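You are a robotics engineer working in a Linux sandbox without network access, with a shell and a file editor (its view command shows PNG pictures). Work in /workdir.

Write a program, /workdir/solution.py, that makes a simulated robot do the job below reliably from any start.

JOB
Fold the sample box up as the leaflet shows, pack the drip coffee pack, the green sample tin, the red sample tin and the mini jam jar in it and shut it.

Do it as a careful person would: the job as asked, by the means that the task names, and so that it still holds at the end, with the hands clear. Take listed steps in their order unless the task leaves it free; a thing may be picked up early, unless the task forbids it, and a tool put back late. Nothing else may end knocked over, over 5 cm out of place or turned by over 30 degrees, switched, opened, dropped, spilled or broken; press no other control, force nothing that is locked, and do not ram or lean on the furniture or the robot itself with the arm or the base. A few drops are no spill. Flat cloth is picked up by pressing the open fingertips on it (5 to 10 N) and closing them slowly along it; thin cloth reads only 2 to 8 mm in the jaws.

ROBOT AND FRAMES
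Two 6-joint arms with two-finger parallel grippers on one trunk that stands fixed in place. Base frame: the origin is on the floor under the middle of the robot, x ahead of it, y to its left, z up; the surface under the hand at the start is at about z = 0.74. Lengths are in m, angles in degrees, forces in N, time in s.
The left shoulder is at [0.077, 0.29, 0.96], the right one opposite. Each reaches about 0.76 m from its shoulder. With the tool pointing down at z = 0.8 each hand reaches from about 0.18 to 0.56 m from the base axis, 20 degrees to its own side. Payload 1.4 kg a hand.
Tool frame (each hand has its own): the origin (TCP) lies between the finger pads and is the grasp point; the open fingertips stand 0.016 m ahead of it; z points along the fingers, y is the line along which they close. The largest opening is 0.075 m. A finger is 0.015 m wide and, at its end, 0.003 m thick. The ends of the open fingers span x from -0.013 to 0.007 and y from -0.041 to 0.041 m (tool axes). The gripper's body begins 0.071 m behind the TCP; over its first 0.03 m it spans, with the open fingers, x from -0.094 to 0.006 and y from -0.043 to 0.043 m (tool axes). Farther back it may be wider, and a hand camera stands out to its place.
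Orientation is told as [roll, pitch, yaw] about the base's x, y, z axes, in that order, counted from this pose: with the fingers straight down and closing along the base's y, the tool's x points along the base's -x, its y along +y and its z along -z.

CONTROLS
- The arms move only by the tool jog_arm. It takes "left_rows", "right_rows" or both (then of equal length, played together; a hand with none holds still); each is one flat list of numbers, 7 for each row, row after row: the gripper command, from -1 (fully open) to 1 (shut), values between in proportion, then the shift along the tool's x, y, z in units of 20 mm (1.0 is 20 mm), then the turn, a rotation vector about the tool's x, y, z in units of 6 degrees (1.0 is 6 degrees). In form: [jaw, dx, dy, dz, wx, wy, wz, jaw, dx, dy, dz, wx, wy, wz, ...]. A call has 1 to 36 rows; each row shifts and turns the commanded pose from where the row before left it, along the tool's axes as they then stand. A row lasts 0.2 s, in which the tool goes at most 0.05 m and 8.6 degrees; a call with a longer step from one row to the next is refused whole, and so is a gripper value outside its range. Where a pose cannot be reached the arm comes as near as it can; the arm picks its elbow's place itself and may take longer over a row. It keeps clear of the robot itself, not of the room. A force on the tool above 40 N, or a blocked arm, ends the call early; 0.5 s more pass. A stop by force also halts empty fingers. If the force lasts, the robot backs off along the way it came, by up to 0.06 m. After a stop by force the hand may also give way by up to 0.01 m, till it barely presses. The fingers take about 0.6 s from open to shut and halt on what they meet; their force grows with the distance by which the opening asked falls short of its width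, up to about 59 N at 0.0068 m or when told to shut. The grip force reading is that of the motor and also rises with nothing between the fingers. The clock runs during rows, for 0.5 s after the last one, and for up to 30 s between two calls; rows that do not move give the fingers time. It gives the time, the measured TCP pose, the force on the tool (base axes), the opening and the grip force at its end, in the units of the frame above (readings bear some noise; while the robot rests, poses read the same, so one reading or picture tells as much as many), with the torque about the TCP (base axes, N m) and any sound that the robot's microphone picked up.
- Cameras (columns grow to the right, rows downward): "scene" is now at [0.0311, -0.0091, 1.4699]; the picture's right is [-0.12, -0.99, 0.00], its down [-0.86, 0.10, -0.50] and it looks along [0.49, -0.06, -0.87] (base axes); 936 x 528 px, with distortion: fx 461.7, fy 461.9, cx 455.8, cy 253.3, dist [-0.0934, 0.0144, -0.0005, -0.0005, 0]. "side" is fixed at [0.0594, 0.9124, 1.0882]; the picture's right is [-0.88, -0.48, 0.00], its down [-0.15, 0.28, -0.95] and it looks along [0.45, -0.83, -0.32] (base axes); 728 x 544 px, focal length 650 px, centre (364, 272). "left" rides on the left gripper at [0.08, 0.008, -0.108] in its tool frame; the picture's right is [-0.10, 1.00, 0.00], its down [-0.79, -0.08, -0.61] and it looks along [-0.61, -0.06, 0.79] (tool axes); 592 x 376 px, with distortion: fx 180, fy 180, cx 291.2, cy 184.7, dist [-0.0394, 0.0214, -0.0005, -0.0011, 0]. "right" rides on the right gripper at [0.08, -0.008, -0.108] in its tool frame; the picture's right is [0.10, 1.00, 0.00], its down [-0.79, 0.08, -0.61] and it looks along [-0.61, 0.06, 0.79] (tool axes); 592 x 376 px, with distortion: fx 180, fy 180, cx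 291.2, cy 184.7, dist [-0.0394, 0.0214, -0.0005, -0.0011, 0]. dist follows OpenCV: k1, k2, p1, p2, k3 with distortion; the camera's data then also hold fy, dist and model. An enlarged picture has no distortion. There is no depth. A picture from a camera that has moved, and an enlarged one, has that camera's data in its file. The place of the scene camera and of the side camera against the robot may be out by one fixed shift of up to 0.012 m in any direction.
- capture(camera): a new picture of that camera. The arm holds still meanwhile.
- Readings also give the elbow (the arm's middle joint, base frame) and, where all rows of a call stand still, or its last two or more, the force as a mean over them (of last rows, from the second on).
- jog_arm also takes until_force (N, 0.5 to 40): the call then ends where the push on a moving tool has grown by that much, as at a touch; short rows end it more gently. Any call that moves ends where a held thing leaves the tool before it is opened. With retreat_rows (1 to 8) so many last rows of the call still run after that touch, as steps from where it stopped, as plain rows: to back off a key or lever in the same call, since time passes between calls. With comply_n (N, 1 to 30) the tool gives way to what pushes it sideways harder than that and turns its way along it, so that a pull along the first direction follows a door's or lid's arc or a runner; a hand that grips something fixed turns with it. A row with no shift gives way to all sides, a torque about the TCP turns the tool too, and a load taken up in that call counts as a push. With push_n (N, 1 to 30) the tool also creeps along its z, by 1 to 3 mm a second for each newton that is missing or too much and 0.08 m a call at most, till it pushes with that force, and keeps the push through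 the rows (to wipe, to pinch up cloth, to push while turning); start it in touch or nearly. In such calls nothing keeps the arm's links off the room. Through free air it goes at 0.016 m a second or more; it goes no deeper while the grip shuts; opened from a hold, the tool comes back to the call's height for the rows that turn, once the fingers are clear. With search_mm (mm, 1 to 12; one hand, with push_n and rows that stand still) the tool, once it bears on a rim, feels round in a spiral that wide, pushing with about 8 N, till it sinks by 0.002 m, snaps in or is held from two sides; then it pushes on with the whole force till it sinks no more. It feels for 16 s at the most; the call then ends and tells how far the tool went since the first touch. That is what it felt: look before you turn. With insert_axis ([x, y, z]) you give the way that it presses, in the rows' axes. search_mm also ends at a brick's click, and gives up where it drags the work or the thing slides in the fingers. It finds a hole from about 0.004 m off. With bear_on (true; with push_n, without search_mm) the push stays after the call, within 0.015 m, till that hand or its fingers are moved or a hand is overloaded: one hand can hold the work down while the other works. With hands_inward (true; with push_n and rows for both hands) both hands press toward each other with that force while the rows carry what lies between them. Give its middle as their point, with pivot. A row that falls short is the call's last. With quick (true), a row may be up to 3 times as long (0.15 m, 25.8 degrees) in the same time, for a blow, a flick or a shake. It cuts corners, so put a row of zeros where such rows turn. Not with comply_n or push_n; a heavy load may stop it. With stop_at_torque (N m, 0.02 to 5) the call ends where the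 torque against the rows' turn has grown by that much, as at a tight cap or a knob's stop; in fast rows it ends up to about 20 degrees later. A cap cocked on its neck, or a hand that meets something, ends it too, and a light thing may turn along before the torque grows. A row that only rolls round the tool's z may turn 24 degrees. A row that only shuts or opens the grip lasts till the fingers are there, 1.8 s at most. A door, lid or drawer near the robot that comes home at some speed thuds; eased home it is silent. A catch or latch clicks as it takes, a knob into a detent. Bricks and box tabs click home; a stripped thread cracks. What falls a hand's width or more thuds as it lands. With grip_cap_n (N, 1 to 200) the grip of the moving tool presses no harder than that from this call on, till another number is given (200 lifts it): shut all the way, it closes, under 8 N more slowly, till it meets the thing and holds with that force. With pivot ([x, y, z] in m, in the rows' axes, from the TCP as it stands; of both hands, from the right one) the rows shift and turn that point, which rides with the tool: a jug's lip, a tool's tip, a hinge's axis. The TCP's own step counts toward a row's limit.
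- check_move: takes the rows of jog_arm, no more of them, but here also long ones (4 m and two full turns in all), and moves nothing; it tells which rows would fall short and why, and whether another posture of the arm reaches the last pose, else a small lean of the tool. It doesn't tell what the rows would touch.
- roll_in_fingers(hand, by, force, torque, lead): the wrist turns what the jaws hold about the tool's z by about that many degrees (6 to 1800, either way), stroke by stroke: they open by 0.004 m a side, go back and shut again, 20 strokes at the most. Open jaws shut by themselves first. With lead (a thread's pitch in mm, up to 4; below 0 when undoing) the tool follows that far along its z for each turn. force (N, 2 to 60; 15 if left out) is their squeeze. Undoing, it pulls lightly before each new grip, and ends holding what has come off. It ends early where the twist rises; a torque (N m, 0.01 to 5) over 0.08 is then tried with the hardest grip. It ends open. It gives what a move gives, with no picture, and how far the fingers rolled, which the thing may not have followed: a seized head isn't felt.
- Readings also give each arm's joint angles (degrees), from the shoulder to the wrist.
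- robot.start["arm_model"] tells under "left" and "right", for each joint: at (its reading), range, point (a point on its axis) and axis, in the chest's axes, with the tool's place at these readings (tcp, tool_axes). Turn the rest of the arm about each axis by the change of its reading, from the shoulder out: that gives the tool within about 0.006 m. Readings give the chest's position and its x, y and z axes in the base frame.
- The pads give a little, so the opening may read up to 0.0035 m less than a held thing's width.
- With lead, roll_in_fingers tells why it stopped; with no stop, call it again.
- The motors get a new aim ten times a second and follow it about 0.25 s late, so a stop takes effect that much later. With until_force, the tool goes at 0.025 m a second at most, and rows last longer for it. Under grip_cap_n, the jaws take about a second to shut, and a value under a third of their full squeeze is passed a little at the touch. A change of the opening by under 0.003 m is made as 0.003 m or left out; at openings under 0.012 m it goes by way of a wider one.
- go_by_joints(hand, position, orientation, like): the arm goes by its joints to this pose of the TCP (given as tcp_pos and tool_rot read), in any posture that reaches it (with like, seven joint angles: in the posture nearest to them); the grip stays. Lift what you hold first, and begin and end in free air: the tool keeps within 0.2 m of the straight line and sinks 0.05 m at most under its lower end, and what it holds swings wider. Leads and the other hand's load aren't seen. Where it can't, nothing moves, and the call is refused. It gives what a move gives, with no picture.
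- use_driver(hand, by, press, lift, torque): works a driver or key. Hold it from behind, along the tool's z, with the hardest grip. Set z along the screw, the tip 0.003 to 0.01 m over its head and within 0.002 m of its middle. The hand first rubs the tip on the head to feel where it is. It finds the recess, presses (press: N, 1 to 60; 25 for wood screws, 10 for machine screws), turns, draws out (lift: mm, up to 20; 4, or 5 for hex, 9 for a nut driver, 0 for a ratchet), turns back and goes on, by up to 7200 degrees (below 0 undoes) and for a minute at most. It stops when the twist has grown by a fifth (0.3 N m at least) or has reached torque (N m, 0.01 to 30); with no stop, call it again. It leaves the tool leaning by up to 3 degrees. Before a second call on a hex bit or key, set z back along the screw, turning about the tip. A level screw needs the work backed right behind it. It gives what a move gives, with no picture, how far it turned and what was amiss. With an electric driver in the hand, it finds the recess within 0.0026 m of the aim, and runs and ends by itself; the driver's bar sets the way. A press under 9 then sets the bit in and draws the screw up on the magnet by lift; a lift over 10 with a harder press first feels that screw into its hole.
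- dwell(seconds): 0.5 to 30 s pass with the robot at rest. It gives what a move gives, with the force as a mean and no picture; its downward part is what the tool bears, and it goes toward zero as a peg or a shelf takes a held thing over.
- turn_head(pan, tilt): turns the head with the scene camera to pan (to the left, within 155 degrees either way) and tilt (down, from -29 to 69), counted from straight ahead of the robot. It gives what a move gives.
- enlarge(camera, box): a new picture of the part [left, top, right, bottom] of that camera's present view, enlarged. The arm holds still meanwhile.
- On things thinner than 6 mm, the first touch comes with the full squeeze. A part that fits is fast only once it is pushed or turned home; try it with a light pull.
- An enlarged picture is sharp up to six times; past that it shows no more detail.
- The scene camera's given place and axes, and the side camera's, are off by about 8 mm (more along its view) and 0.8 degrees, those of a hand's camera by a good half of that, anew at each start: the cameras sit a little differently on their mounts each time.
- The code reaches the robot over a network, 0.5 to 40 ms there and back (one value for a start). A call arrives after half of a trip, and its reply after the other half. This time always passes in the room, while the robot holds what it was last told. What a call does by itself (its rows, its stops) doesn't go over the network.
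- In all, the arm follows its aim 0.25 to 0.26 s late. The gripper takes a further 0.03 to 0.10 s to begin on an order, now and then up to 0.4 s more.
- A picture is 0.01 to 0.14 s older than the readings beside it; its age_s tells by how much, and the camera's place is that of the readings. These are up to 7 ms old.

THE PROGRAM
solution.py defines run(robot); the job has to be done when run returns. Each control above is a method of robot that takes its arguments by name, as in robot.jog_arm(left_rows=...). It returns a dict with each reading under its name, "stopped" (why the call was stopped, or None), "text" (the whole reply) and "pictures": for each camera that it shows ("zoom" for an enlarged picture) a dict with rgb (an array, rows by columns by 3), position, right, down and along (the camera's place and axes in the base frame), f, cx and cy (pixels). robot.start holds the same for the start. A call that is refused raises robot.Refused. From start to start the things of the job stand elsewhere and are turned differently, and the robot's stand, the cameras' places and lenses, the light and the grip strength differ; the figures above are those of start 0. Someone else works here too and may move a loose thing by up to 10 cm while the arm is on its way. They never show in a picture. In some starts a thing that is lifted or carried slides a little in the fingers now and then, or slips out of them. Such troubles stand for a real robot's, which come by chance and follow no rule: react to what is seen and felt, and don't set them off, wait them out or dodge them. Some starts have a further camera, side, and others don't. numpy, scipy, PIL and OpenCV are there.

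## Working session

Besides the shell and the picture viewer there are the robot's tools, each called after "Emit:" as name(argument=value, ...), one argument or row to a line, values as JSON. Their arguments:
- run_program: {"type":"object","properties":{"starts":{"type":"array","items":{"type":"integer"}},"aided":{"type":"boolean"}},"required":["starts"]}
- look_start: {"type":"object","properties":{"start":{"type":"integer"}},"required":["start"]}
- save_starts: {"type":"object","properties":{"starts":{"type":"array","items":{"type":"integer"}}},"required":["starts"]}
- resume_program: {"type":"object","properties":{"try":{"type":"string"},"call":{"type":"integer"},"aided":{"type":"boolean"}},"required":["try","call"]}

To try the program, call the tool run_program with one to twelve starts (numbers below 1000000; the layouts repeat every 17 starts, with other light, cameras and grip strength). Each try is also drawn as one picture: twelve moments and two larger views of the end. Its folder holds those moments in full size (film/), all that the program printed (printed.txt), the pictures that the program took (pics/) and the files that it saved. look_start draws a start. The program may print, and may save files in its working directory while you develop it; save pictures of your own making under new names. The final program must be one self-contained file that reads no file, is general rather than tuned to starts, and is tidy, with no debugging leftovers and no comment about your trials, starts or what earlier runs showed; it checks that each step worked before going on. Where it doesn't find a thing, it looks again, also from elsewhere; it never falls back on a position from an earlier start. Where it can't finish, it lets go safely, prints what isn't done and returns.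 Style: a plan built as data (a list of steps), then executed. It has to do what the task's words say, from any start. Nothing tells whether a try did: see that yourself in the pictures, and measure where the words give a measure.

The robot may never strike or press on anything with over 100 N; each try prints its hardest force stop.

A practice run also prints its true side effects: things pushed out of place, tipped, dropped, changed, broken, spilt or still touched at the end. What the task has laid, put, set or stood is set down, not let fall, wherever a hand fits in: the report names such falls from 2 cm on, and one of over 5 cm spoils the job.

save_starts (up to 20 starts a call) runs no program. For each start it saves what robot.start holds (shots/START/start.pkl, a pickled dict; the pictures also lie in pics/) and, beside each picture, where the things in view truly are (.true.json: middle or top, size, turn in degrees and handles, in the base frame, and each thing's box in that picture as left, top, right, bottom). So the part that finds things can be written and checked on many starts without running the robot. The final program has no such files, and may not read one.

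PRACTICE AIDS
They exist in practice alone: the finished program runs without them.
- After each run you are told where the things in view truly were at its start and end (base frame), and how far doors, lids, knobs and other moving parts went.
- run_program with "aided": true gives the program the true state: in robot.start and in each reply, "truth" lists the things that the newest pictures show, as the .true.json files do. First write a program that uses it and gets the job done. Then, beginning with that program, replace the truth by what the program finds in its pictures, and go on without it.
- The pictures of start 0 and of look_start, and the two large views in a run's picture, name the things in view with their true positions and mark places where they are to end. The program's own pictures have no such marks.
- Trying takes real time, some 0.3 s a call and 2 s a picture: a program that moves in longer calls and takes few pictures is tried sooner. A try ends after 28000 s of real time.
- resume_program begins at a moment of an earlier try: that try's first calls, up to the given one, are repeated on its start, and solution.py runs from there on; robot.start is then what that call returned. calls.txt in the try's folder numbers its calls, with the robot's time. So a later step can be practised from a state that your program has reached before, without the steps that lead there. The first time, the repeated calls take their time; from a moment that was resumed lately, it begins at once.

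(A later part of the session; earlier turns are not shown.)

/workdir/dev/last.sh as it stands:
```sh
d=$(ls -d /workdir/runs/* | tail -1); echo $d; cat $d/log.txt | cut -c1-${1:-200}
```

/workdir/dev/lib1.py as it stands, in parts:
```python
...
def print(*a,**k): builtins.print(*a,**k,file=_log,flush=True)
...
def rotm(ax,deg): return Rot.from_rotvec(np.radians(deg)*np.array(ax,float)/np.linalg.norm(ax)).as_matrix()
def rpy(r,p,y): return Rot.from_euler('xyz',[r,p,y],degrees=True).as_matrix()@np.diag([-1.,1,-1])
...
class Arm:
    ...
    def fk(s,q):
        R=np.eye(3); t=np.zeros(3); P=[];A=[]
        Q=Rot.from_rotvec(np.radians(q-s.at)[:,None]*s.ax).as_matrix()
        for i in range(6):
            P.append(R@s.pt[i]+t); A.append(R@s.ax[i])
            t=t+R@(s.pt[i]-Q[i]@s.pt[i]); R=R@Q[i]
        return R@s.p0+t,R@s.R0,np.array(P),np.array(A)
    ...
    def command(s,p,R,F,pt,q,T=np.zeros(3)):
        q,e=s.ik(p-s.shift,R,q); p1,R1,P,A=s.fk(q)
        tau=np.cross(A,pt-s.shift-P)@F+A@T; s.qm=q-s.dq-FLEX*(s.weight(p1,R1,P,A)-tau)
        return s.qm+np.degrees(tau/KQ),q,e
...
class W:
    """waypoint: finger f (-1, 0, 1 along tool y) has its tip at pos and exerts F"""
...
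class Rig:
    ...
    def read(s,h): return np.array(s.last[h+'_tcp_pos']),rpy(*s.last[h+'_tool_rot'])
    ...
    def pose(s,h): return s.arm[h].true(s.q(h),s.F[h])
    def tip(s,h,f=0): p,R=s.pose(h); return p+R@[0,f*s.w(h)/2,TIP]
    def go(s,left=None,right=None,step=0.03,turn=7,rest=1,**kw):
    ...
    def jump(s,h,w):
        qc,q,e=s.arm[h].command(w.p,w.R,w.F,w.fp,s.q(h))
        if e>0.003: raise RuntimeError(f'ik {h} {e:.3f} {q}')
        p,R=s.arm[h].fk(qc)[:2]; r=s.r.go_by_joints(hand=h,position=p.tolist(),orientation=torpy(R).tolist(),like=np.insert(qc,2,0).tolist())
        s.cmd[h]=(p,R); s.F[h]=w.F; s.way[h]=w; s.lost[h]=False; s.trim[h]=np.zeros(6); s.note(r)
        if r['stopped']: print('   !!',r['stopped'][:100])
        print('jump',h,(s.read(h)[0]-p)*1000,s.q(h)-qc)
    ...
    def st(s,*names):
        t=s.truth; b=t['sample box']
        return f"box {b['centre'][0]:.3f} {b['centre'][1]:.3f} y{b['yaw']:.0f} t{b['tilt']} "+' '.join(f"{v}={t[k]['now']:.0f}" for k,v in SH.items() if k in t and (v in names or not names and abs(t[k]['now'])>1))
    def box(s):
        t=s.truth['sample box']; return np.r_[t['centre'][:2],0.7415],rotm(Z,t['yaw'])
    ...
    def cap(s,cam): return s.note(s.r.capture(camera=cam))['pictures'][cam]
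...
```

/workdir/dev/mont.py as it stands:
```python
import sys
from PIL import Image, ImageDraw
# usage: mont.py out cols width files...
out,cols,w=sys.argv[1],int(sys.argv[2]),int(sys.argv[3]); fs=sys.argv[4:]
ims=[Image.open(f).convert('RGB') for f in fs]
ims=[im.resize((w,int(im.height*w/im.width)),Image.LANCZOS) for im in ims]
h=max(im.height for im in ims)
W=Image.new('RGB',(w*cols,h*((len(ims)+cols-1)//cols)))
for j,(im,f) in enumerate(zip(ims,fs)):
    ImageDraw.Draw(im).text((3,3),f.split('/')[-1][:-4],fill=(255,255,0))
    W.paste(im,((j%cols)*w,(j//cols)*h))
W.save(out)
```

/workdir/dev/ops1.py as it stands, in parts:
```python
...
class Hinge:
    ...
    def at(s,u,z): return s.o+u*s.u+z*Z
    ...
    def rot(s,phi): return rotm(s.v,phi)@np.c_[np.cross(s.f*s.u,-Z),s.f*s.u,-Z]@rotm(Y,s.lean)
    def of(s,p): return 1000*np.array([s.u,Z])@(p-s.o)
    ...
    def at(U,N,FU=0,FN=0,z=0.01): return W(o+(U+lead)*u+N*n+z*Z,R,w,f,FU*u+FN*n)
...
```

```bash
cd /workdir; for r in 035 036 037 039 040; do echo $r; cut -c1-150 runs/${r}_start12/log.txt | sed 's/0\.[34][0-9][0-9] 0\.1[0-9][0-9] y[0-9] t[0-9]//' ; done
```

```text
035
resumed /workdir/runs/034_start12/rec.pkl (0.10000000000002274, 18)
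jump left [-0.1 -0.  -1.1] [ 0.2  0.3 -0.2  0.3  0.5  0.1]
hold [ 0.8 23.5  6.9] [-2.1, -1.0, 23.1]
jump right [ 3.6 -0.5  4. ] [-0.3 -0.5 -0.2 -0.1  0.2  0.1]
304 near [76.5 34.5] [ 0.8 -0.9] 0 45.7  L=72 R=73 LFe=83 RFe=86 F=0 T=7 I=74 [ 0.   0.5 -0.2 -0.5 -0.   0.2]
305 0,90 [-1.4 -0.9] [58.7 37.4] [0.9 0.6] 0 46.2  L=72 R=73 LFe=83 RFe=86 F=1 T=7 I=83 [ 0.  0. -0. -0. -0.  0.]
305 0,106 [-3.  -2.3] [49.7 32.3] [ 1.  -4.6] 0 46.3  L=72 R=73 LFe=83 RFe=86 F=1 T=9 I=98 [ 0.   0.2 -0.3 -0.2  0.3  0.3]
306 8,108 [-3.3 -1.5] [40.  40.1] [-1.7 -2.8] 0 46.1  L=72 R=73 LFe=83 RFe=86 F=5 T=10 I=106 [-0.2  0.1 -0.7 -0.1  0.1  0.2]
308 20,108 [-4.  -0.1] [18.1 66.1] [-13.7  15.4] 0 45.9  L=72 R=73 LFe=83 RFe=86 F=0 T=6 I=74 [-0.4 -0.3 -0.5 -0.2  0.3  0.2]
308 33,106 [-3.7 -0.7] [18.4 58.9] [-2.2  1.6] 0 46.1  L=72 R=73 LFe=83 RFe=86 F=0 T=6 I=74 [-0.7 -0.1  0.4  1.3  1.2 -0.4]
309 46,104 [-3.4 -1.1] [ 9.1 61.2] [ 1.2 -0.2] 0 46.1  L=72 R=73 LFe=83 RFe=86 F=0 T=6 I=74 [-0.6 -0.3  0.2  2.3  1.8 -0.5]
310 58,102 [-3.1 -1.4] [-2.4 61.1] [ 2.1 -1.7] 15 0.1  L=72 R=73 LFe=83 RFe=86 F=0 T=6 I=74 [-0.7 -0.1  0.   2.1  1.6 -0.5]
311 69,102 [-2.8 -2. ] [-11.   55.7] [ 5.4 -5. ] 40 0.1  L=72 R=73 LFe=83 RFe=86 F=0 T=6 I=74 [-0.6 -0.  -0.1  1.8  1.4 -0.6]
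312 77,106 [-3.7 -2.3] [-28.4  59. ] [-3.4  3.5] 40 0.0  L=72 R=73 LFe=83 RFe=86 F=0 T=6 I=74 [-0.5 -0.1 -0.3  1.3  1.1 -0.4]
313 80,117 [-3.  -3.7] [-23.   40.1] [ 4.7 -7.4] 40 0.1  L=72 R=73 LFe=83 RFe=86 F=0 T=6 I=74 [-0.5  0.1 -0.6  2.2  1.6 -0.6]
314 81,130 [-2.8 -4. ] [-25.9  35.7] [ 0.6 -3.9] 35 0.0  L=72 R=73 LFe=83 RFe=86 F=0 T=6 I=74 [-0.5 -0.4 -0.4  1.5  1.3 -0.6]
315 83,145 [-3.3 -2.9] [-32.5  37.4] [-9.   6.5] 30 0.0  L=72 R=73 LFe=83 RFe=86 F=0 T=6 I=74 [-0.5 -0.7 -0.5  1.7  1.3 -0.5]
316 86,160 [-3.5 -1.7] [-28.3  31.2] [-9.7  7.4] 22 0.1  L=72 R=73 LFe=83 RFe=86 F=0 T=6 I=74 [-0.5 -0.4 -0.3  2.8  2.1 -0.4]
317 88,170 [-3.7 -0.9] [-21.3  26.8] [-6.9  6.3] 17 0.1  L=72 R=73 LFe=83 RFe=86 F=0 T=6 I=74 [-0.7 -0.2  0.2  3.4  2.3 -0.6]
318 squeeze [-12.7  27.5] [1.7 7. ] 0 23.8  L=72 R=73 LFe=83 RFe=86 F=0 T=6 I=74 [-0.7  0.1  0.4  4.   2.7 -0.7]
[]
box  L=72 R=73 LFe=83 RFe=86 LBe=87 RBe=86 T=6 I=74
036
resumed /workdir/runs/035_start12/rec.pkl (0.10000000000002274, 3)
jump right [ 4.9 -0.4  4.8] [-0.3 -0.5 -0.6  0.5  0.2 -0.4]
304 near [73.2 15.1] [ 0.9 -0.5] 0 46  L=72 R=73 LFe=83 RFe=86 F=0 T=7 I=74 [0. 0.]
305 touch [40.8 33.1] [-15.4  15.8] 0 46  L=72 R=73 LFe=83 RFe=86 F=7 T=11 I=109 [0. 0.]
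306 8,98 [-7.1  1.2] [31.6 45.7] [-21.7  20.8] 0 46  L=72 R=73 LFe=83 RFe=86 F=5 T=11 I=110 [0. 0.]
307 20,98 [-7.4  0.2] [32.7 44.8] [-14.2   9.4] 0 46  L=72 R=73 LFe=83 RFe=86 F=4 T=11 I=110 [ 12.5 -16.6]
308 34,98 [-6.7 -2.3] [42.3 37. ] [ 5.4 -8.7] 0 46  L=72 R=73 LFe=83 RFe=86 F=-0 T=10 I=109 [ 24.9 -20.1]
308 48,98 [-5.3 -4.2] [44.  35.4] [ 19.2 -17.8] 0 46  L=72 R=73 LFe=83 RFe=86 F=-0 T=9 I=106 [ 22.8 -10.6]
310 60,98 [-4.3 -5.2] [32.1 34. ] [ 18.9 -23.3] 12 0  L=72 R=73 LFe=83 RFe=86 F=5 T=12 I=120 [ 8.4 -1.9]
310 70,98 [-3.4 -5.9] [22.8 29.3] [ 19.8 -29.3] 26 1  L=72 R=73 LFe=83 RFe=86 F=-0 T=12 I=138 [-5.6  0.3]
312 76,92 [13. 42.] [-3.4 -1.4] [-36.4  81. ] [-28.1  19.1] 29 0  L=72 R=73 LFe=83 RFe=86 F=1 T=6 I=76 [-19.4  20.8]
313 79,90 [10.4 40.3] [-3.5 -0.5] [-37.7  79.8] [-15.7  13.9] 41 0  L=72 R=73 LFe=83 RFe=86 F=1 T=6 I=75 [0.2 7.5]
314 80,102 [ 9.  36.5] [-3.  -1.8] [-26.2  57.4] [0.5 0.4] 41 0  L=72 R=73 LFe=83 RFe=86 F=1 T=6 I=75 [11.2 -2.3]
315 80,117 [ 8.5 33.6] [-2.4 -3.4] [-17.4  37. ] [  9.6 -10.3] 38 0  L=72 R=73 LFe=83 RFe=86 F=1 T=6 I=75 [10.8 -2.6]
316 81,130 [ 7.6 32.3] [-2.3 -3.6] [-27.9  36.9] [-1.2 -3.2] 35 0  L=72 R=73 LFe=83 RFe=86 F=1 T=6 I=75 [4.1 4.6]
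317 83,145 [ 5.9 27.4] [-3.9 -2.5] [-43.1  40.6] [-19.6   7.1] 30 0  L=72 R=73 LFe=83 RFe=86 F=1 T=6 I=75 [5.  6.9]
318 86,160 [ 4.1 22.3] [-6.5 -1.3] [-44.   37.4] [-26.7  10.2] 22 0  L=72 R=73 LFe=83 RFe=86 F=1 T=6 I=75 [18.7  1.9]
319 88,170 [ 3.2 19.9] [-8.3 -0.6] [-40.6  34.7] [-27.1  10.7] 17 0  L=72 R=73 LFe=83 RFe=86 F=1 T=6 I=75 [34.6 -4.9]
320 squeeze [-31.6  31.8] [-34.8  12. ] 0 30  L=72 R=73 LFe=83 RFe=86 F=1 T=6 I=75 [0. 0.]
[]
box  L=72 R=73 LFe=83 RFe=86 LBe=87 RBe=86 T=6 I=75
037
resumed /workdir/runs/032_start12/rec.pkl (0.0, 14)
jump left [ 0.9  0.1 -1.1] [ 0.2  0.7 -0.5  0.2  0.4  0.1]
clamp [-85.8  19.8   9. ] 0.0024 box  L=92 LFe=83
clamp [-85.3  19.8   8.1] [ -1.8 -15.  -89.5] [-1.7, -0.5, 25.2] box  L=92 LFe=83
jump right [3.3 1.  4.9] [ 0.1 -0.6 -0.6  0.6  0.3 -0.4]
270 near [110.4   4.5] [0.1 0.5] 0 42  L=92 R=73 LFe=83 RFe=86 F=-0 T=4 I=6 [0. 0.]
271 touch [101.3   2.6] [ 4.3 -0.4] 0 41  L=92 R=73 LFe=83 RFe=86 F=-0 T=4 I=6 [0. 0.]
272 3,15 [100.9   8. ] [ 5.1 -5.4] 0 42  L=92 R=73 LFe=83 RFe=86 F=1 T=6 I=8 [0. 0.]
273 10,25 [90.4 32.3] [1.  1.1] 0 42  L=91 R=73 LFe=84 RFe=86 F=8 T=14 I=17 [-3.6  3.8]
274 20,32 [73.9 52. ] [-3.9  3.5] 0 41  L=90 R=73 LFe=84 RFe=86 F=20 T=18 I=20 [-4.3  3. ]
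274 35,33 [59.3 68.8] [-2.4  2.5] 0 41  L=91 R=73 LFe=88 RFe=86 F=35 T=16 I=19 [-1.5  0.5]
275 50,30 [43.  79.2] [-1.4 -0.3] 0 41  L=92 R=73 LFe=88 RFe=86 F=50 T=15 I=17 [ 0.2 -1.2]
276 65,28 [23.7 89.5] [0.1 1.3] 0 41  L=92 R=73 LFe=89 RFe=86 F=64 T=13 I=16 [ 1.2 -1. ]
277 80,28 [-0.2 92.2] [-0.3  0.9] 0 41  L=92 R=73 LFe=89 RFe=86 F=80 T=13 I=15 [ 1.1 -1.9]
278 90,30 [-15.7  89.2] [ 1.4 -0.3] 0 42  L=92 R=73 LFe=90 RFe=93 F=90 T=13 I=15 [ 1.3 -2.5]
279 90,45 [-17.4  87.6] [8.5 3.5] 12 0  L=92 R=73 LFe=90 RFe=93 F=91 T=12 I=14 [ 0.3 -2.3]
280 90,60 [-23.4  86.9] [ 8.7 10.7] 30 0  L=92 R=73 LFe=90 RFe=93 F=90 T=13 I=14 [-5.6 -4.7]
280 90,75 [-30.7  86.5] [ 5.4 19.2] 42 0  L=92 R=73 LFe=90 RFe=93 F=90 T=13 I=14 [-11.7 -12.2]
282 86,94 [ 5.  35.6] [-0.3 -5. ] [-32.7  84.9] [-0.8 24.9] 44 0  L=92 R=73 LFe=90 RFe=93 F=90 T=13 I=14 [-15.5 -25.6]
282 86,112 [ 4.8 33.5] [-1.2 -4.7] [-32.   82.7] [-0.5 33.5] 40 0  L=92 R=73 LFe=90 RFe=93 F=90 T=13 I=14 [-11.4 -32.8]
283 86,130 [ 4.6 29.8] [-2.5 -3.8] [-30.6  82.5] [-1.5 43.4] 35 0  L=92 R=73 LFe=90 RFe=93 F=90 T=13 I=14 [ -6.7 -34. ]
284 86,145 [ 4.3 26.1] [-4.2 -2.7] [-29.9  83.9] [-5.6 52. ] 29 0  L=92 R=73 LFe=90 RFe=92 F=90 T=14 I=14 [ -3.  -34.5]
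286 87,160 [ 3.7 21.9] [-6.6 -1.4] [-28.8  84. ] [-10.4  58.1] 22 0  L=92 R=73 LFe=90 RFe=91 F=89 T=15 I=15 [  0.4 -34.7]
   !! row 1 (row 1: the arm would meet the other arm; short by 0.012 m and 1.0 degrees)
286 88,170 [ 3.2 19.9] [-8.3 -0.6] [-31.8  84.4] [-18.9  61.4] 16 0  L=92 R=73 LFe=90 RFe=90 F=88 T=16 I=16 [  3.5 -34.6]
287 squeeze [-31.3  83.7] [-34.5  63.8] 0 44  L=92 R=73 LFe=90 RFe=88 F=85 T=19 I=20 [0. 0.]
[]
box  L=92 R=73 LFe=90 RFe=88 LBe=87 RBe=86 F=85 T=19 I=20
039
resumed /workdir/runs/038_start12/rec.pkl (0.0, 5)
jump right [2.6 1.3 4.5] [ 0.1 -0.5 -0.4  0.2  0.1 -0.2]
281 near [103.9   9.7] [-0.9  1. ] 0 44  L=92 R=73 LFe=83 RFe=86 F=0 T=5 I=20 [0. 0.]
282 touch [91.3  8.5] [ 3.5 -0.2] 0 43  L=92 R=73 LFe=83 RFe=86 F=0 T=6 I=21 [0. 0.]
283 4,36 [82.3 26.9] [-2.1  1.4] 0 44  L=92 R=73 LFe=84 RFe=86 F=6 T=10 I=28 [0. 0.]
284 10,46 [74.7 38. ] [-0.9  0.9] 0 43  L=91 R=73 LFe=84 RFe=86 F=12 T=13 I=32 [ 1.8 -1.2]
285 20,55 [62.4 49.7] [-0.2 -0.6] 0 43  L=91 R=73 LFe=84 RFe=86 F=18 T=17 I=40 [ 2.6 -2. ]
286 33,56 [50.8 61.6] [ 1.7 -0.6] 20 0  L=91 R=73 LFe=87 RFe=86 F=31 T=17 I=41 [ 2.8 -1.5]
288 47,56 [31.5 72.7] [-1.1  0.5] 45 0  L=92 R=73 LFe=88 RFe=86 F=48 T=16 I=39 [ 1.3 -1. ]
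288 61,56 [15.8 75.1] [ 1.6 -2.9] 51 0  L=92 R=73 LFe=89 RFe=86 F=62 T=16 I=37 [ 2.3 -1.5]
289 74,56 [-3.2 77.5] [ 0.5 -1.6] 51 0  L=92 R=73 LFe=89 RFe=86 F=76 T=15 I=35 [0.9 1. ]
290 psi 52 z 0.034 [-23.5  73.7] [-0.  -0.2] 51 1  L=92 R=73 LFe=90 RFe=97 F=90 T=17 I=38 [0.4 2.4]
291 psi 41 z 0.034 [-28.5  65.4] [ 2.6 -0.2] 48 1  L=92 R=76 LFe=98 RFe=101 F=91 T=24 I=50 [0.5 2.5]
292 psi 29 z 0.034 [-30.4  62.6] [3.9 6.8] 45 0  L=91 R=77 LFe=112 RFe=102 F=91 T=25 I=54 [-1.7  2.7]
293 psi 29 z 0.034 [-30.6  60.9] [4.  5.6] 45 0  L=91 R=77 LFe=117 RFe=102 F=92 T=25 I=57 [-5.1 -3.1]
294 psi 29 z 0.034 [-31.   59.5] [3.7 4.7] 45 0  L=92 R=78 LFe=117 RFe=103 F=92 T=25 I=59 [-8.5 -7.8]
294 psi 16 z 0.034 [-44.2  54.2] [-9.5  8.1] 42 0  L=91 R=81 LFe=124 RFe=105 F=92 T=32 I=63 [-11.6 -11.8]
295 psi 16 z 0.034 [-44.1  53.7] [-9.3  7. ] 42 0  L=91 R=82 LFe=124 RFe=105 F=92 T=32 I=65 [ -3.5 -18.6]
296 psi 16 z 0.034 [-43.7  52.2] [-9.   4.4] 42 2  L=91 R=82 LFe=124 RFe=105 F=92 T=32 I=67 [  4.3 -24.5]
297 psi 4 z 0.03 [-41.6  46.8] [-8.3 10.6] 39 0  L=92 R=84 LFe=115 RFe=103 F=92 T=28 I=79 [ 12.  -28.3]
298 psi 4 z 0.03 [-41.5  45.8] [-8.2  8.9] 39 0  L=92 R=85 LFe=111 RFe=102 F=91 T=28 I=81 [ 19.  -37.4]
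298 psi 4 z 0.03 [-34.   17.3] [ -0.4 -19.1] 39 2  L=92 R=86 LFe=91 RFe=90 F=90 T=37 I=113 [ 26.  -44.9]
   !! stopped in row 1 (right hand): the force on the tool passed its limit at 40 N (the readings are from
299 psi 0 z 0.018 [-39.   11.8] [ -4.5 -13.3] 39 1  L=92 R=86 LFe=90 RFe=89 F=88 T=28 I=113 [ 26.3 -28.7]
301 squeeze [-21.    6.3] [ -6.8 -14.6] 18 35  L=92 R=87 LFe=90 RFe=90 F=90 T=43 I=124 [0. 0.]
[]
box  L=92 R=87 LFe=90 RFe=90 LBe=87 RBe=86 F=90 T=43 I=124
040
resumed /workdir/runs/039_start12/rec.pkl (0.10000000000002274, 27)
start [-0.8  3.4] 18.2 33.4 [-5.2, -7.4, 0.9] box  L=92 R=87 LFe=90 RFe=90 F=90 T=43 I=124 []
up [2.9 9.7] 22.4 2.4 [-2.1, -3.0, 0.1] box  L=92 R=87 LFe=90 RFe=90 F=90 T=37 I=124 []
0.016 [4.7 6.8] 15.6 1.0 [5.2, 7.1, 5.6] box  L=92 R=88 LFe=90 RFe=90 F=90 T=52 I=122 []
0.012 [2.8 5.9] 12.4 4.8 [1.2, 2.9, 6.1] box  L=92 R=88 LFe=90 RFe=90 F=90 T=53 I=122 []
0.0 [1.7 6.3] 8.4 58.0 [-0.4, 0.8, 5.5] box  L=92 R=88 LFe=90 RFe=90 F=91 T=56 I=123 []
down [0.9 5.8] 8.4 58.4 [1.2, 2.6, 17.2] box  L=92 R=88 LFe=90 RFe=90 F=91 T=57 I=122 []
off [16.9 72.9] 35.2 0.0 [2.0, 2.9, 0.4] box  L=92 R=81 LFe=88 RFe=86 F=52 T=31 I=71 []
```

```bash
cd /workdir; ls runs/043_start12/pics | head -20; python dev/mont.py m.png 2 728 $(ls runs/043_start12/pics/*zoom*.png | head -4)
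```

```text
193_side.json
193_side.png
215_side.json
215_side.png
216_zoom.json
216_zoom.png
221_zoom.json
221_zoom.png
223_zoom.json
223_zoom.png
225_right.json
225_right.png
```

View /workdir/m.png

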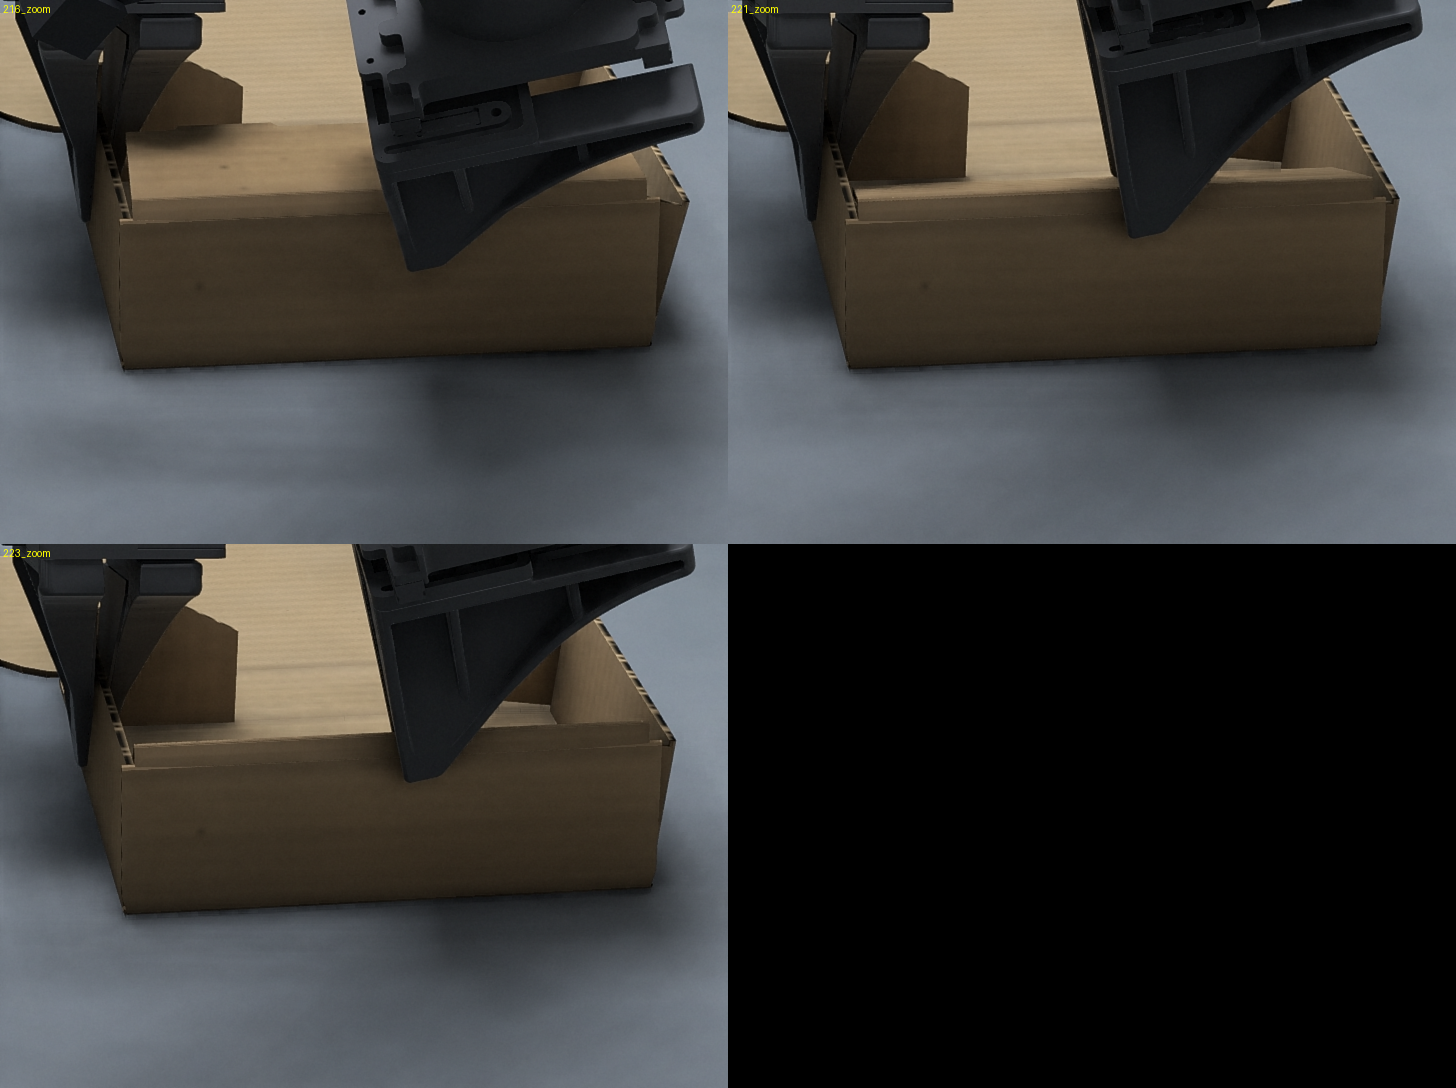

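```bash
cd /workdir; for r in 026 027 028 029 030; do echo $r; cut -c1-140 runs/${r}_start12/log.txt | sed 's/box 0\.[34][0-9][0-9] 0\.1[0-9][0-9] y-*[0-9] t[0-9]//' | grep -v jump | head -42; done
```

```text
026
drag  F=-0
drag  F=0
drag  F=0
dragged  F=0
19 L press 20 [-19.5   3.2] [55.2  0.5] 24 74.8 0.1  L=0
   !! {'stopped': 'stopped in row 13 (left hand): the held thing left the tool; the commanded pose is now the measured one'}
23 roll 62 64 [-6.7 14. ] [32.2 53.1] 1 55.2 0.0  L=26
26 off [-15.5   7.1] [59.2  8.9] 0 74.8 0.0  L=26
32 L press 25 [-20.3  -1.5] [54.1  0.2] 34 74.4 0.0  L=26
36 roll 88 52 [-22.8   6.3] [10.9 37. ] 26 45.6 3.5  L=87
38 close 15 [-22.5   6.4] [-14.2  14. ] 28 11.2 0.1  L=131
41 off [-30.7   4.6] [43.9  7. ] 2 74.6 0.0  L=64
47 L press 41 [-39.5   2.5] [33.3 15.8] 31 74.0 0.0  L=64
   !! ik left 8 0.0101 [ 29.2  68.3  60.5  88.   69.3 -66.1]
   !! {'stopped': 'stopped in row 13 (left hand): the force on the tool passed its limit at 40 N (the readings are from after the stop); the
51 roll 118 43 [-43.9   6.2] [-15.2  30.4] 6 37.6 0.0  L=110
54 off [-45.3   5.5] [28.5 18.8] 0 75.0 0.1  L=64
60 L press 41 [-39.4   2.8] [33.7 16.6] 29 74.4 0.0  L=64
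   !! ik left 8 0.0403 [ 27.8  72.9  50.4  88.   69.5 -66.4]
   !! {'stopped': 'stopped in row 14 (left hand): the force on the tool passed its limit at 40 N (the readings are from after the stop); the
63 roll 118 43 [-44.    5.6] [-15.2  27.8] 4 36.4 0.5  L=119
   !! ik left 0 0.0064 [ 28.6  68.2  57.2  88.   70.8 -64.4]
66 off [-44.6   5.4] [29.3 18.3] 0 75.0 0.0  L=65
72 L press 42 [-38.9   2. ] [34.2 15.9] 28 74.4 0.1  L=65
   !! ik left 7 0.0093 [ 28.2  69.7  54.9  88.   70.4 -63.9]
   !! ik left 8 0.0626 [ 27.5  76.6  42.5  88.   69.1 -65.9]
   !! {'stopped': 'stopped in row 13 (left hand): the force on the tool passed its limit at 46 N (the readings are from after the stop); the
75 roll 118 43 [-66.4   1.2] [-37.4  19.3] 21 34.2 0.0 box 0.447 0.091 y6 t0 L=123
   !! ik left 0 0.0865 [ 28.2  87.9  15.7  88.   70.5 -63.9]
   !! ik left 1 0.0253 [ 29.2  73.7  43.9  88.   71.8 -61.8]
80 off [-53.1   8.1] [19.8 24.9] 0 74.8 0.0 box 0.484 0.082 y11 t0 L=66
89 L press 42 [-37.    1.8] [36.1 15.4] 24 74.4 0.1 box 0.484 0.081 y11 t0 L=66
   !! ik left 5 0.0514 [ 28.   81.4  26.2  88.   71.2 -55.2]
   !! ik left 6 0.1266 [ 27.2  80.5  27.   88.   69.3 -57.2]
   !! ik left 7 0.1365 [ 26.3  81.   27.   85.5  67.6 -59.2]
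   !! ik left 8 0.1467 [ 25.6  81.3  27.   83.1  66.  -61.3]
   !! {'stopped': 'stopped in row 14 (left hand): the force on the tool passed its limit at 40 N (the readings are from after the stop); the
92 roll 118 42 [-51.5   6. ] [-15.6  22.9] 4 39.6 0.1 box 0.493 0.077 y12 t0 L=110
   !! ik left 0 0.1058 [ 26.3  76.1  36.5  78.7  67.5 -58.8]
   !! ik left 1 0.0984 [ 27.3  75.5  36.5  80.4  69.2 -56.7]
   !! ik left 2 0.0536 [ 28.4  91.2   3.6  88.   71.  -54.7]
   !! ik left 3 0.2248 [ 29.6 118.    2.   88.   72.9 -52.7]
027
drag  F=-0
drag  F=0
dragged  F=0
   !! row 4 (row 4: the arm would meet the robot's body; short by 0.006 m and 1.0 degrees)
17 L press 20 [-15.    2.5] [59.8  0.6] 24 74.8 0.1  L=0
   !! row 1 (row 1: the arm would meet the robot's body; short by 0.015 m and 3.0 degrees)
18 roll 54 62 [-12.7   2.4] [54.1  0.5] 24 66.8 7.1  L=-0
   !! row 10 (row 10: the arm would meet the robot's body; short by 0.005 m and 3.0 degrees)
20 off [-8.9 -1.4] [64.5 10.7] 32 74.4 0.1  L=1
   !! row 4 (row 4: the arm would meet the robot's body; short by 0.01 m and 2.0 degrees)
25 L press 20 [-16.2   3.4] [58.5  1.3] 21 74.8 0.0  L=1
   !! row 1 (row 1: the arm would meet the robot's body; short by 0.015 m and 3.0 degrees)
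26 roll 56 62 [-13.5   3.4] [54.7  1.4] 20 68.2 4.8  L=1
   !! row 10 (row 10: the arm would meet the robot's body; short by 0.005 m and 3.0 degrees)
29 off [-9.7 -1.2] [62.4 10.2] 31 73.0 0.1  L=1
   !! row 3 (row 3: the arm would meet the robot's body; short by 0.005 m and 1.0 degrees)
34 L press 20 [-16.2   3.5] [57.3  1.4] 19 73.6 0.1  L=1
   !! row 1 (row 1: the arm would meet the robot's body; short by 0.015 m and 3.0 degrees)
35 roll 56 63 [-11.9   3.2] [53.7  1.1] 20 65.6 8.5  L=1
   !! row 10 (row 10: the arm would meet the robot's body; short by 0.006 m and 4.0 degrees)
38 off [-9.1 -0.9] [64.1 12.3] 29 74.4 0.0  L=1
   !! row 3 (row 3: the arm would meet the robot's body; short by 0.008 m and 1.0 degrees)
43 L press 20 [-16.6   3.7] [58.4  1.4] 20 75.0 0.1  L=1
   !! row 1 (row 1: the arm would meet the robot's body; short by 0.014 m and 3.0 degrees)
43 roll 56 63 [-13.8   3.5] [54.1  1.4] 18 68.0 4.2  L=1
   !! row 10 (row 10: the arm would meet the robot's body; short by 0.005 m and 3.0 degrees)
46 off [-10.8   0.1] [62.6 11.9] 28 74.4 0.0  L=1
   !! row 3 (row 3: the arm would meet the robot's body; short by 0.01 m and 2.0 degrees)
51 L press 20 [-17.2   3.5] [57.6  1.3] 17 74.8 0.0  L=1
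   !! row 1 (row 1: the arm would meet the robot's body; short by 0.015 m and 3.0 degrees)
52 roll 57 63 [-13.7   3.4] [52.8  1.4] 18 66.6 10.9  L=1
   !! row 10 (row 10: the arm would meet the robot's body; short by 0.006 m and 3.0 degrees)
54 off [-11.4   1.7] [61.6 13.9] 27 74.0 0.1  L=1
64 R press 20 [-20.3   3.2] [53.8  0.2] 23 74.2 0.1  R=0
   !! stopped in row 14 (left hand): the held thing left the tool; the commanded pose is now the measured 
68 roll 58 65 [-11.6   8.6] [31.3 44.9] 0 56.2 0.0  R=23
71 off [-22.    9.2] [53.  11.8] 0 75.0 0.1  R=23
76 R press 24 [-23.4   3.2] [51.6  4. ] 24 75.0 0.1  R=23
79 roll 83 56 [-22.5   5.3] [17.  37.9] 19 51.2 5.8  R=85
81 close 17 [-19.7   4.5] [-6.2 15.9] 19 17.6 0.1  R=125
107 held [-18.9   4.9] [-9.9 12.5] 19 11.8 3.6  R=135
110 off [-17.2  14.4] [57.6 20. ] 0 75.0 0.1  R=80
028
drag  F=0
drag  F=0
drag  F=0
dragged  F=0
130 L press 20 [-18.1   3.6] [56.7  0.9] 24 74.8 0.1  L=1
133 roll 57 64 [-9.9  7.2] [33.  43.8] 22 56.4 6.1  L=54
136 off [-9.3 12.8] [65.1 18.5] -2 74.6 0.0  L=24
141 L press 24 [-15.4   1.1] [58.9  3.8] 24 74.4 0.0  L=24
   !! stopped in row 14 (left hand): the force on the tool passed its limit at 40 N (the readings are from
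145 roll 76 54 [-9.1 11.2] [25.9 41.3] -1 46.2 0.1  L=34
148 off [-16.8   9.5] [57.6 11.7] 0 74.4 0.0  L=34
153 L press 28 [-19.6   1. ] [54.7  4.8] 23 74.4 0.1  L=34
156 roll 92 47 [-20.9   6.8] [ 8.5 30.2] 24 37.6 0.0  L=103
158 close 15 [-21.    7.4] [-10.5  16. ] 23 13.6 6.2  L=135
164 held [-21.5   7.1] [-11.   15.7] 23 13.6 4.4  L=136
167 off [-21.3  13.2] [53.  18.9] -1 74.6 0.1  L=79
hold [ -37.2 -169.5    5.8] [0.5, 1.1, 16.8]
   !! row 5 (row 5: the arm would meet the other arm; short by 0.016 m and 1.0 degrees)
   !! row 1 (row 1: the arm would meet the other arm; short by 0.026 m and 2.0 degrees)
   !! row 1 (row 1: the arm would meet the other arm; short by 0.03 m and 2.0 degrees)
   !! row 1 (row 1: the arm would meet the other arm; short by 0.026 m and 2.0 degrees)
178 near [-18.9  59.4  81.6]  R=80 RFe=-1
   !! row 1 (row 1: the arm would meet the other arm; short by 0.02 m and 2.0 degrees)
179 90 [-18.2  59.6  82. ]  R=80 RFe=-1
   !! row 1 (row 1: the arm would meet the other arm; short by 0.019 m and 2.0 degrees)
179 135 [-18.2  59.6  82. ]  R=80 RFe=-1
   !! row 1 (row 1: the arm would meet the other arm; short by 0.024 m and 2.0 degrees)
180 off [-18.2  59.6  82. ]  R=80 RFe=-1
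   !! row 1 (row 1: the arm would meet the other arm; short by 0.023 m and 4.0 degrees)
029
030
resumed /workdir/runs/028_start12/rec.pkl (0.0, 34)
hold [ -3.4 134.9   3.7] [-3.0, -1.0, 18.7]
176 near [ 33.1 -19.5  13.9]  R=80 RFe=-1
179 90 [-8.9 32.9 18.7]  R=79 RFe=93
183 135 [-65.   23.9  27.1]  R=74 RFe=153
186 off [21.3 36.7 64.2]  R=74 RFe=86
189 near [ 34.5 -19.8  13.5]  L=79 LFe=-1
191 90 [-9.  36.6 17.8]  L=84 LFe=93
195 135 [-60.6  29.1  25.6]  L=74 LFe=148
198 off [20.6 31.3 66.4]  L=74 LFe=84
hold [   1.6 -152.     5.9] [2.0, 2.0, 18.5]
206 near [ 34.2 -25.5  14.1]  R=73 RBe=-1
209 90 [-4.3 34.2  9.4]  R=81 RBe=99
213 135 [-55.1  26.   16.8]  R=73 RBe=153
216 off [19.3 35.2 66.2]  R=73 RBe=87
218 near [ 34.4 -23.1  11.3]  L=74 LBe=-1
221 90 [-4.4 33.6 12.2]  L=82 LBe=104
225 135 [-51.5  27.3  14. ]  L=73 LBe=154
228 off [18.3 33.1 67.8]  L=72 LBe=87
 L=72 R=73 LFe=84 RFe=86 LBe=87 RBe=87
```

```bash
cd /workdir; cat > /tmp/body.py <<'E'
def check(b,h,ws):
    p,R=b.cmd[h]; rows=[]; q=b.q(h)
    for w in ws:
        qc,q,e=b.arm[h].command(w.p,w.R,w.F,w.fp,q,w.T)
        if e>0.003: return 'ik'
        p1,R1=b.arm[h].fk(qc)[:2]; rows+=[1,*(R.T@(p1-p)/0.02),*(np.degrees(Rot.from_matrix(R.T@R1).as_rotvec())/6)]; p,R=p1,R1
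    r=b.r.check_move(**{h+'_rows':[float(x) for x in rows]}); return r['text'][:170].replace('\n',' ')
def run(robot):
    b=Rig(robot,'/workdir/runs/021_start12/cal.pkl'); h='right'; H=Hinge(b,'F',0.01); c,Rb=b.box()
    def rep(t): print(t,H.of(b.tip(h,-1)),H.of(b.tip('left')),round(b.w(h)*1000,1),b.last[h+'_grasp_force'],b.last['left_wrist_force'],b.st('F','T','I','L','R','LFe','RFe'),[l for l in b.last['text'].split('\n') if 'click' in l or 'sound' in l])
    rep('start')
    P=b.tip('left'); R=b.pose('left')[1]
    b.go(left=[W(P,R,0.02,n=4),W(P+0.08*Z,R,0.02),W(P+0.1*Z+0.12*Y+0.08*X,R,0.0)]); rep('left off')
    H=Hinge(b,'F',-0.045)
    b.go(right=[W(H.at(-0.004,0.014)+0.055*X,H.rot(0),0.02,n=3),W(H.at(-0.004,0.014),H.rot(0),0.02,F=-2*X,n=6),W(H.at(-0.004,0.014),H.rot(0),0.012,n=4)]); rep('moved'); print(Rb.T@(b.tip(h)-c))
    b.jump('left',W(c+Rb@[0.07,0.0,0.16],rpy(0,0,0),0))
    for yaw in (0,-45,-90,45,90):
        for lx,ly in ((0,0),(15,0),(0,15),(15,15),(0,28),(25,15)):
            R=Rb@rotm(Y,lx)@rotm(X,-ly)@rpy(0,0,yaw); P=c+Rb@[0.055,-0.074,0.054]
            print(yaw,lx,ly,check(b,'left',[W(c+Rb@[0.07,0.02,0.14],R,0),W(P+0.02*Z,R,0),W(P,R,0,F=-28*Z)]))
    b.cap('side'); b.cap('scene')
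E
cat dev/lib1.py dev/ops1.py /tmp/body.py > solution.py
```

```text
(no output)
```

Emit:
resume_program(
  try="040_start12",
  call=183,
  aided=true,
)

```text
start 12: the program ran to its end; ended at 313 s after 22 calls; force stops 0; side effects: sb box front is still touched; sb box inner is still touched; picture: runs/044_start12/film.png
truly, at the start (base frame, m): sample box middle [0.353, 0.104, 0.741], turned 1.0 degrees; drip coffee pack middle [0.291, -0.306, 0.754], turned -16.0 degrees; sample box inside top [0.353, 0.105, 0.743], turned 1.0 degrees; sample tin middle [0.35, -0.15, 0.754], turned 6.0 degrees; sample tin middle [0.428, -0.322, 0.754], turned -27.0 degrees; mini jam jar middle [0.236, -0.138, 0.757], turned -81.0 degrees; sample box left front ear middle [0.244, -0.004, 0.741], turned to -0.0 degrees (shut 90.0, open 0.0); sample box left side middle [0.242, 0.101, 0.741], turned to 0.0 degrees (shut 90.0, open 0.0); sample box front wall middle [0.356, -0.001, 0.741], turned to -0.0 degrees (shut 90.0, open 0.0); sample box wall top middle [0.356, -0.029, 0.741], turned to -0.0 degrees (shut 90.0, open 0.0); sample box inner wall middle [0.357, -0.057, 0.741], turned to -0.0 degrees (shut 90.0, open 0.0); sample box left back ear middle [0.24, 0.205, 0.741], turned to 0.0 degrees (shut 90.0, open 0.0); sample box back wall middle [0.351, 0.208, 0.741], turned to -0.0 degrees (shut 90.0, open 0.0); sample box right front ear middle [0.467, 0.001, 0.741], turned to -0.0 degrees (shut 90.0, open 0.0); sample box right side middle [0.465, 0.106, 0.741], turned to 0.0 degrees (shut 90.0, open 0.0); sample box right back ear middle [0.463, 0.21, 0.741], turned to 0.0 degrees (shut 90.0, open 0.0)
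truly, at the end (base frame, m): sample box middle [0.339, 0.167, 0.742], turned 1.0 degrees; drip coffee pack middle [0.291, -0.306, 0.754], turned -16.0 degrees; sample box inside top [0.339, 0.168, 0.743], turned 1.0 degrees; sample tin middle [0.35, -0.15, 0.754], turned 6.0 degrees; sample tin middle [0.428, -0.322, 0.754], turned -27.0 degrees; mini jam jar middle [0.236, -0.138, 0.757], turned -81.0 degrees; sample box front wall middle [0.34, 0.088, 0.767], turned to 90.5 degrees (shut 90.0, open 0.0); sample box inner wall middle [0.34, 0.095, 0.771], turned to 120.6 degrees (shut 90.0, open 0.0); sample box wall top middle [0.34, 0.091, 0.794], turned to 54.9 degrees (shut 90.0, open 0.0); sample box left front ear middle [0.282, 0.09, 0.768], turned to 89.9 degrees (shut 90.0, open 0.0); sample box right side middle [0.427, 0.168, 0.767], turned to 87.7 degrees (shut 90.0, open 0.0); sample box left side middle [0.252, 0.165, 0.767], turned to 87.7 degrees (shut 90.0, open 0.0); sample box right back ear middle [0.397, 0.245, 0.768], turned to 86.2 degrees (shut 90.0, open 0.0); sample box left back ear middle [0.278, 0.243, 0.768], turned to 86.4 degrees (shut 90.0, open 0.0); sample box back wall middle [0.337, 0.271, 0.741], turned to 0.0 degrees (shut 90.0, open 0.0); sample box right lid wing middle [0.437, 0.375, 0.742], turned to 0.0 degrees (shut 90.0, open 0.0)
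truly, parts that move: sample box left front ear turns from 90 (shut) to 0 (open) degrees: -0 at the start, -0 to 90.1 on the way, 89.9 at the end; sample box left side turns from 90 (shut) to 0 (open) degrees: 0 at the start, 0 to 91.9 on the way, 87.7 at the end; sample box front wall turns from 90 (shut) to 0 (open) degrees: -0 at the start, -0 to 90.5 on the way, 90.5 at the end; sample box wall top turns from 90 (shut) to 0 (open) degrees: -0 at the start, -0 to 54.9 on the way, 54.9 at the end; sample box inner wall turns from 90 (shut) to 0 (open) degrees: -0 at the start, -0 to 124.4 on the way, 120.6 at the end; sample box left back ear turns from 90 (shut) to 0 (open) degrees: 0 at the start, 0 to 86.6 on the way, 86.4 at the end; sample box back wall turns from 90 (shut) to 0 (open) degrees: -0 at the start, -0.1 to 0.2 on the way, 0 at the end; sample box right front ear turns from 90 (shut) to 0 (open) degrees: -0 at the start, -0 to -0 on the way, -0 at the end
```

```bash
cd /workdir; sh dev/last.sh 200 | head -70
```

```text
/workdir/runs/044_start12
resumed /workdir/runs/042_start12/rec.pkl (0.0, 0)
start [0.7 5.9] [-108.2    9.1] 12.4 4.9 [0.6, -0.1, 0.5] box 0.400 0.176 y1 t0 L=92 R=88 LFe=90 RFe=90 F=90 T=53 I=122 []
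left off [0.7 6.4] [-221.6  134.7] 12.4 5.2 [-2.0, -0.8, -0.1] box 0.401 0.176 y1 t0 L=92 R=88 LFe=90 RFe=90 F=90 T=53 I=122 []
   !! stopped in row 11 (right hand): the held thing left the tool; the commanded pose is now the measured
moved [8.2 8. ] [-221.3  134.7] 12.4 3.5 [-0.1, -0.2, -0.4] box 0.339 0.166 y1 t0 L=88 R=88 LFe=90 RFe=90 F=90 T=55 I=121 []
[-0.1 -0.1  0. ]
jump left [ 0.6 -0.6  2.5] [ 0.  -0.8  0.8 -0.8 -0.1 -0.4]
0 0 0 left hand would fall short: row 2, 3 (row 2: the arm would meet the other arm; short by 0.105 m and 0.0 degrees; another posture of the arm reaches the last pose)
0 15 0 ik
0 0 15 left hand would fall short: row 2, 3 (row 2: the arm would meet the other arm; short by 0.076 m and 0.0 degrees; another posture of the arm reaches the last pose)
0 15 15 ik
0 0 28 left hand would fall short: row 2, 3 (row 2: the arm would meet the other arm; short by 0.05 m and 0.0 degrees; another posture of the arm reaches the last pose)
0 25 15 ik
-45 0 0 left hand would fall short: row 2, 3 (row 2: the arm would meet the other arm; short by 0.036 m and 0.0 degrees; no clear posture reaches the last pose from here)
-45 15 0 ik
-45 0 15 left hand would fall short: row 2, 3 (row 2: the arm would meet the other arm; short by 0.004 m and 0.0 degrees; no clear posture reaches the last pose from here; it does
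-45 15 15 ik
-45 0 28 left hand would fall short: row 3 (row 3: the arm would meet the other arm; short by 0.017 m and 2.0 degrees; no clear posture reaches the last pose from here; it does wi
-45 25 15 ik
-90 0 0 left hand would fall short: row 3 (row 3: the arm would meet the other arm; short by 0.044 m and 5.0 degrees; no clear posture reaches the last pose from here; it does wi
-90 15 0 ik
-90 0 15 left hand would fall short: row 3 (row 3: the arm would meet the other arm; short by 0.028 m and 4.0 degrees; no clear posture reaches the last pose from here; it does wi
-90 15 15 every row is in reach
-90 0 28 left hand would fall short: row 3 (row 3: the arm would meet the other arm; short by 0.099 m and 16.0 degrees; no clear posture reaches the last pose from here; it does w
-90 25 15 ik
45 0 0 left hand would fall short: row 2, 3 (row 2: the arm would meet the other arm; short by 0.101 m and 0.0 degrees; no clear posture reaches the last pose from here; it does
45 15 0 ik
45 0 15 left hand would fall short: row 2, 3 (row 2: the arm would meet the other arm; short by 0.091 m and 0.0 degrees; another posture of the arm reaches the last pose)
45 15 15 ik
45 0 28 left hand would fall short: row 2, 3 (row 2: the arm would meet the other arm; short by 0.076 m and 0.0 degrees; another posture of the arm reaches the last pose)
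45 25 15 ik
90 0 0 left hand would fall short: row 2, 3 (row 2: the arm would meet the other arm; short by 0.073 m and 0.0 degrees; no clear posture reaches the last pose from here; it does
90 15 0 ik
90 0 15 left hand would fall short: row 2, 3 (row 2: the arm would meet the other arm; short by 0.053 m and 0.0 degrees; no clear posture reaches the last pose from here; it does
90 15 15 every row is in reach
90 0 28 every row is in reach
90 25 15 ik
```

```bash
cd /workdir; tail -8 runs/044_start12/calls.txt | cut -c1-120; python - <<'E'
s=open('/tmp/body.py').read()
s=s[:s.index('def run')]+'''def run(robot):
    b=Rig(robot,'/workdir/runs/021_start12/cal.pkl'); h='right'; H=Hinge(b,'F',0.01); c,Rb=b.box()
    def rep(t): print(t,H.of(b.tip(h,-1)),H.of(b.tip('left')),round(b.w(h)*1000,1),b.last[h+'_grasp_force'],b.last['left_wrist_force'],b.st('F','T','I','L','R','LFe','RFe'),[l for l in b.last['text'].split('\\n') if 'click' in l or 'sound' in l])
    rep('start'); print(Rb.T@(b.tip(h)-c)*1000); ok=[]
    for x in (0.075,0.06,-0.02,-0.04):
      for yaw in (90,60,-90):
        for lx,ly in ((0,30),(0,40),(0,50),(12,35),(-12,45)):
            R=Rb@rotm(Y,lx)@rotm(X,-ly)@rpy(0,0,yaw); P=c+Rb@[x,-0.074,0.054]
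            t=check(b,'left',[W(c+Rb@[x,0.08,0.14],R,0),W(P+0.02*Z,R,0),W(P,R,0,F=-28*Z)])
            if 'every' in t: ok.append((x,yaw,lx,ly))
    print(ok)
'''
open('/tmp/body.py','w').write(s)
E
cat dev/lib1.py dev/ops1.py /tmp/body.py > solution.py
```

```text
198 313.1 s check_move
199 313.2 s check_move
200 313.2 s check_move
201 313.2 s check_move
202 313.3 s check_move
203 313.3 s check_move
204 313.3 s capture
205 313.4 s capture
```

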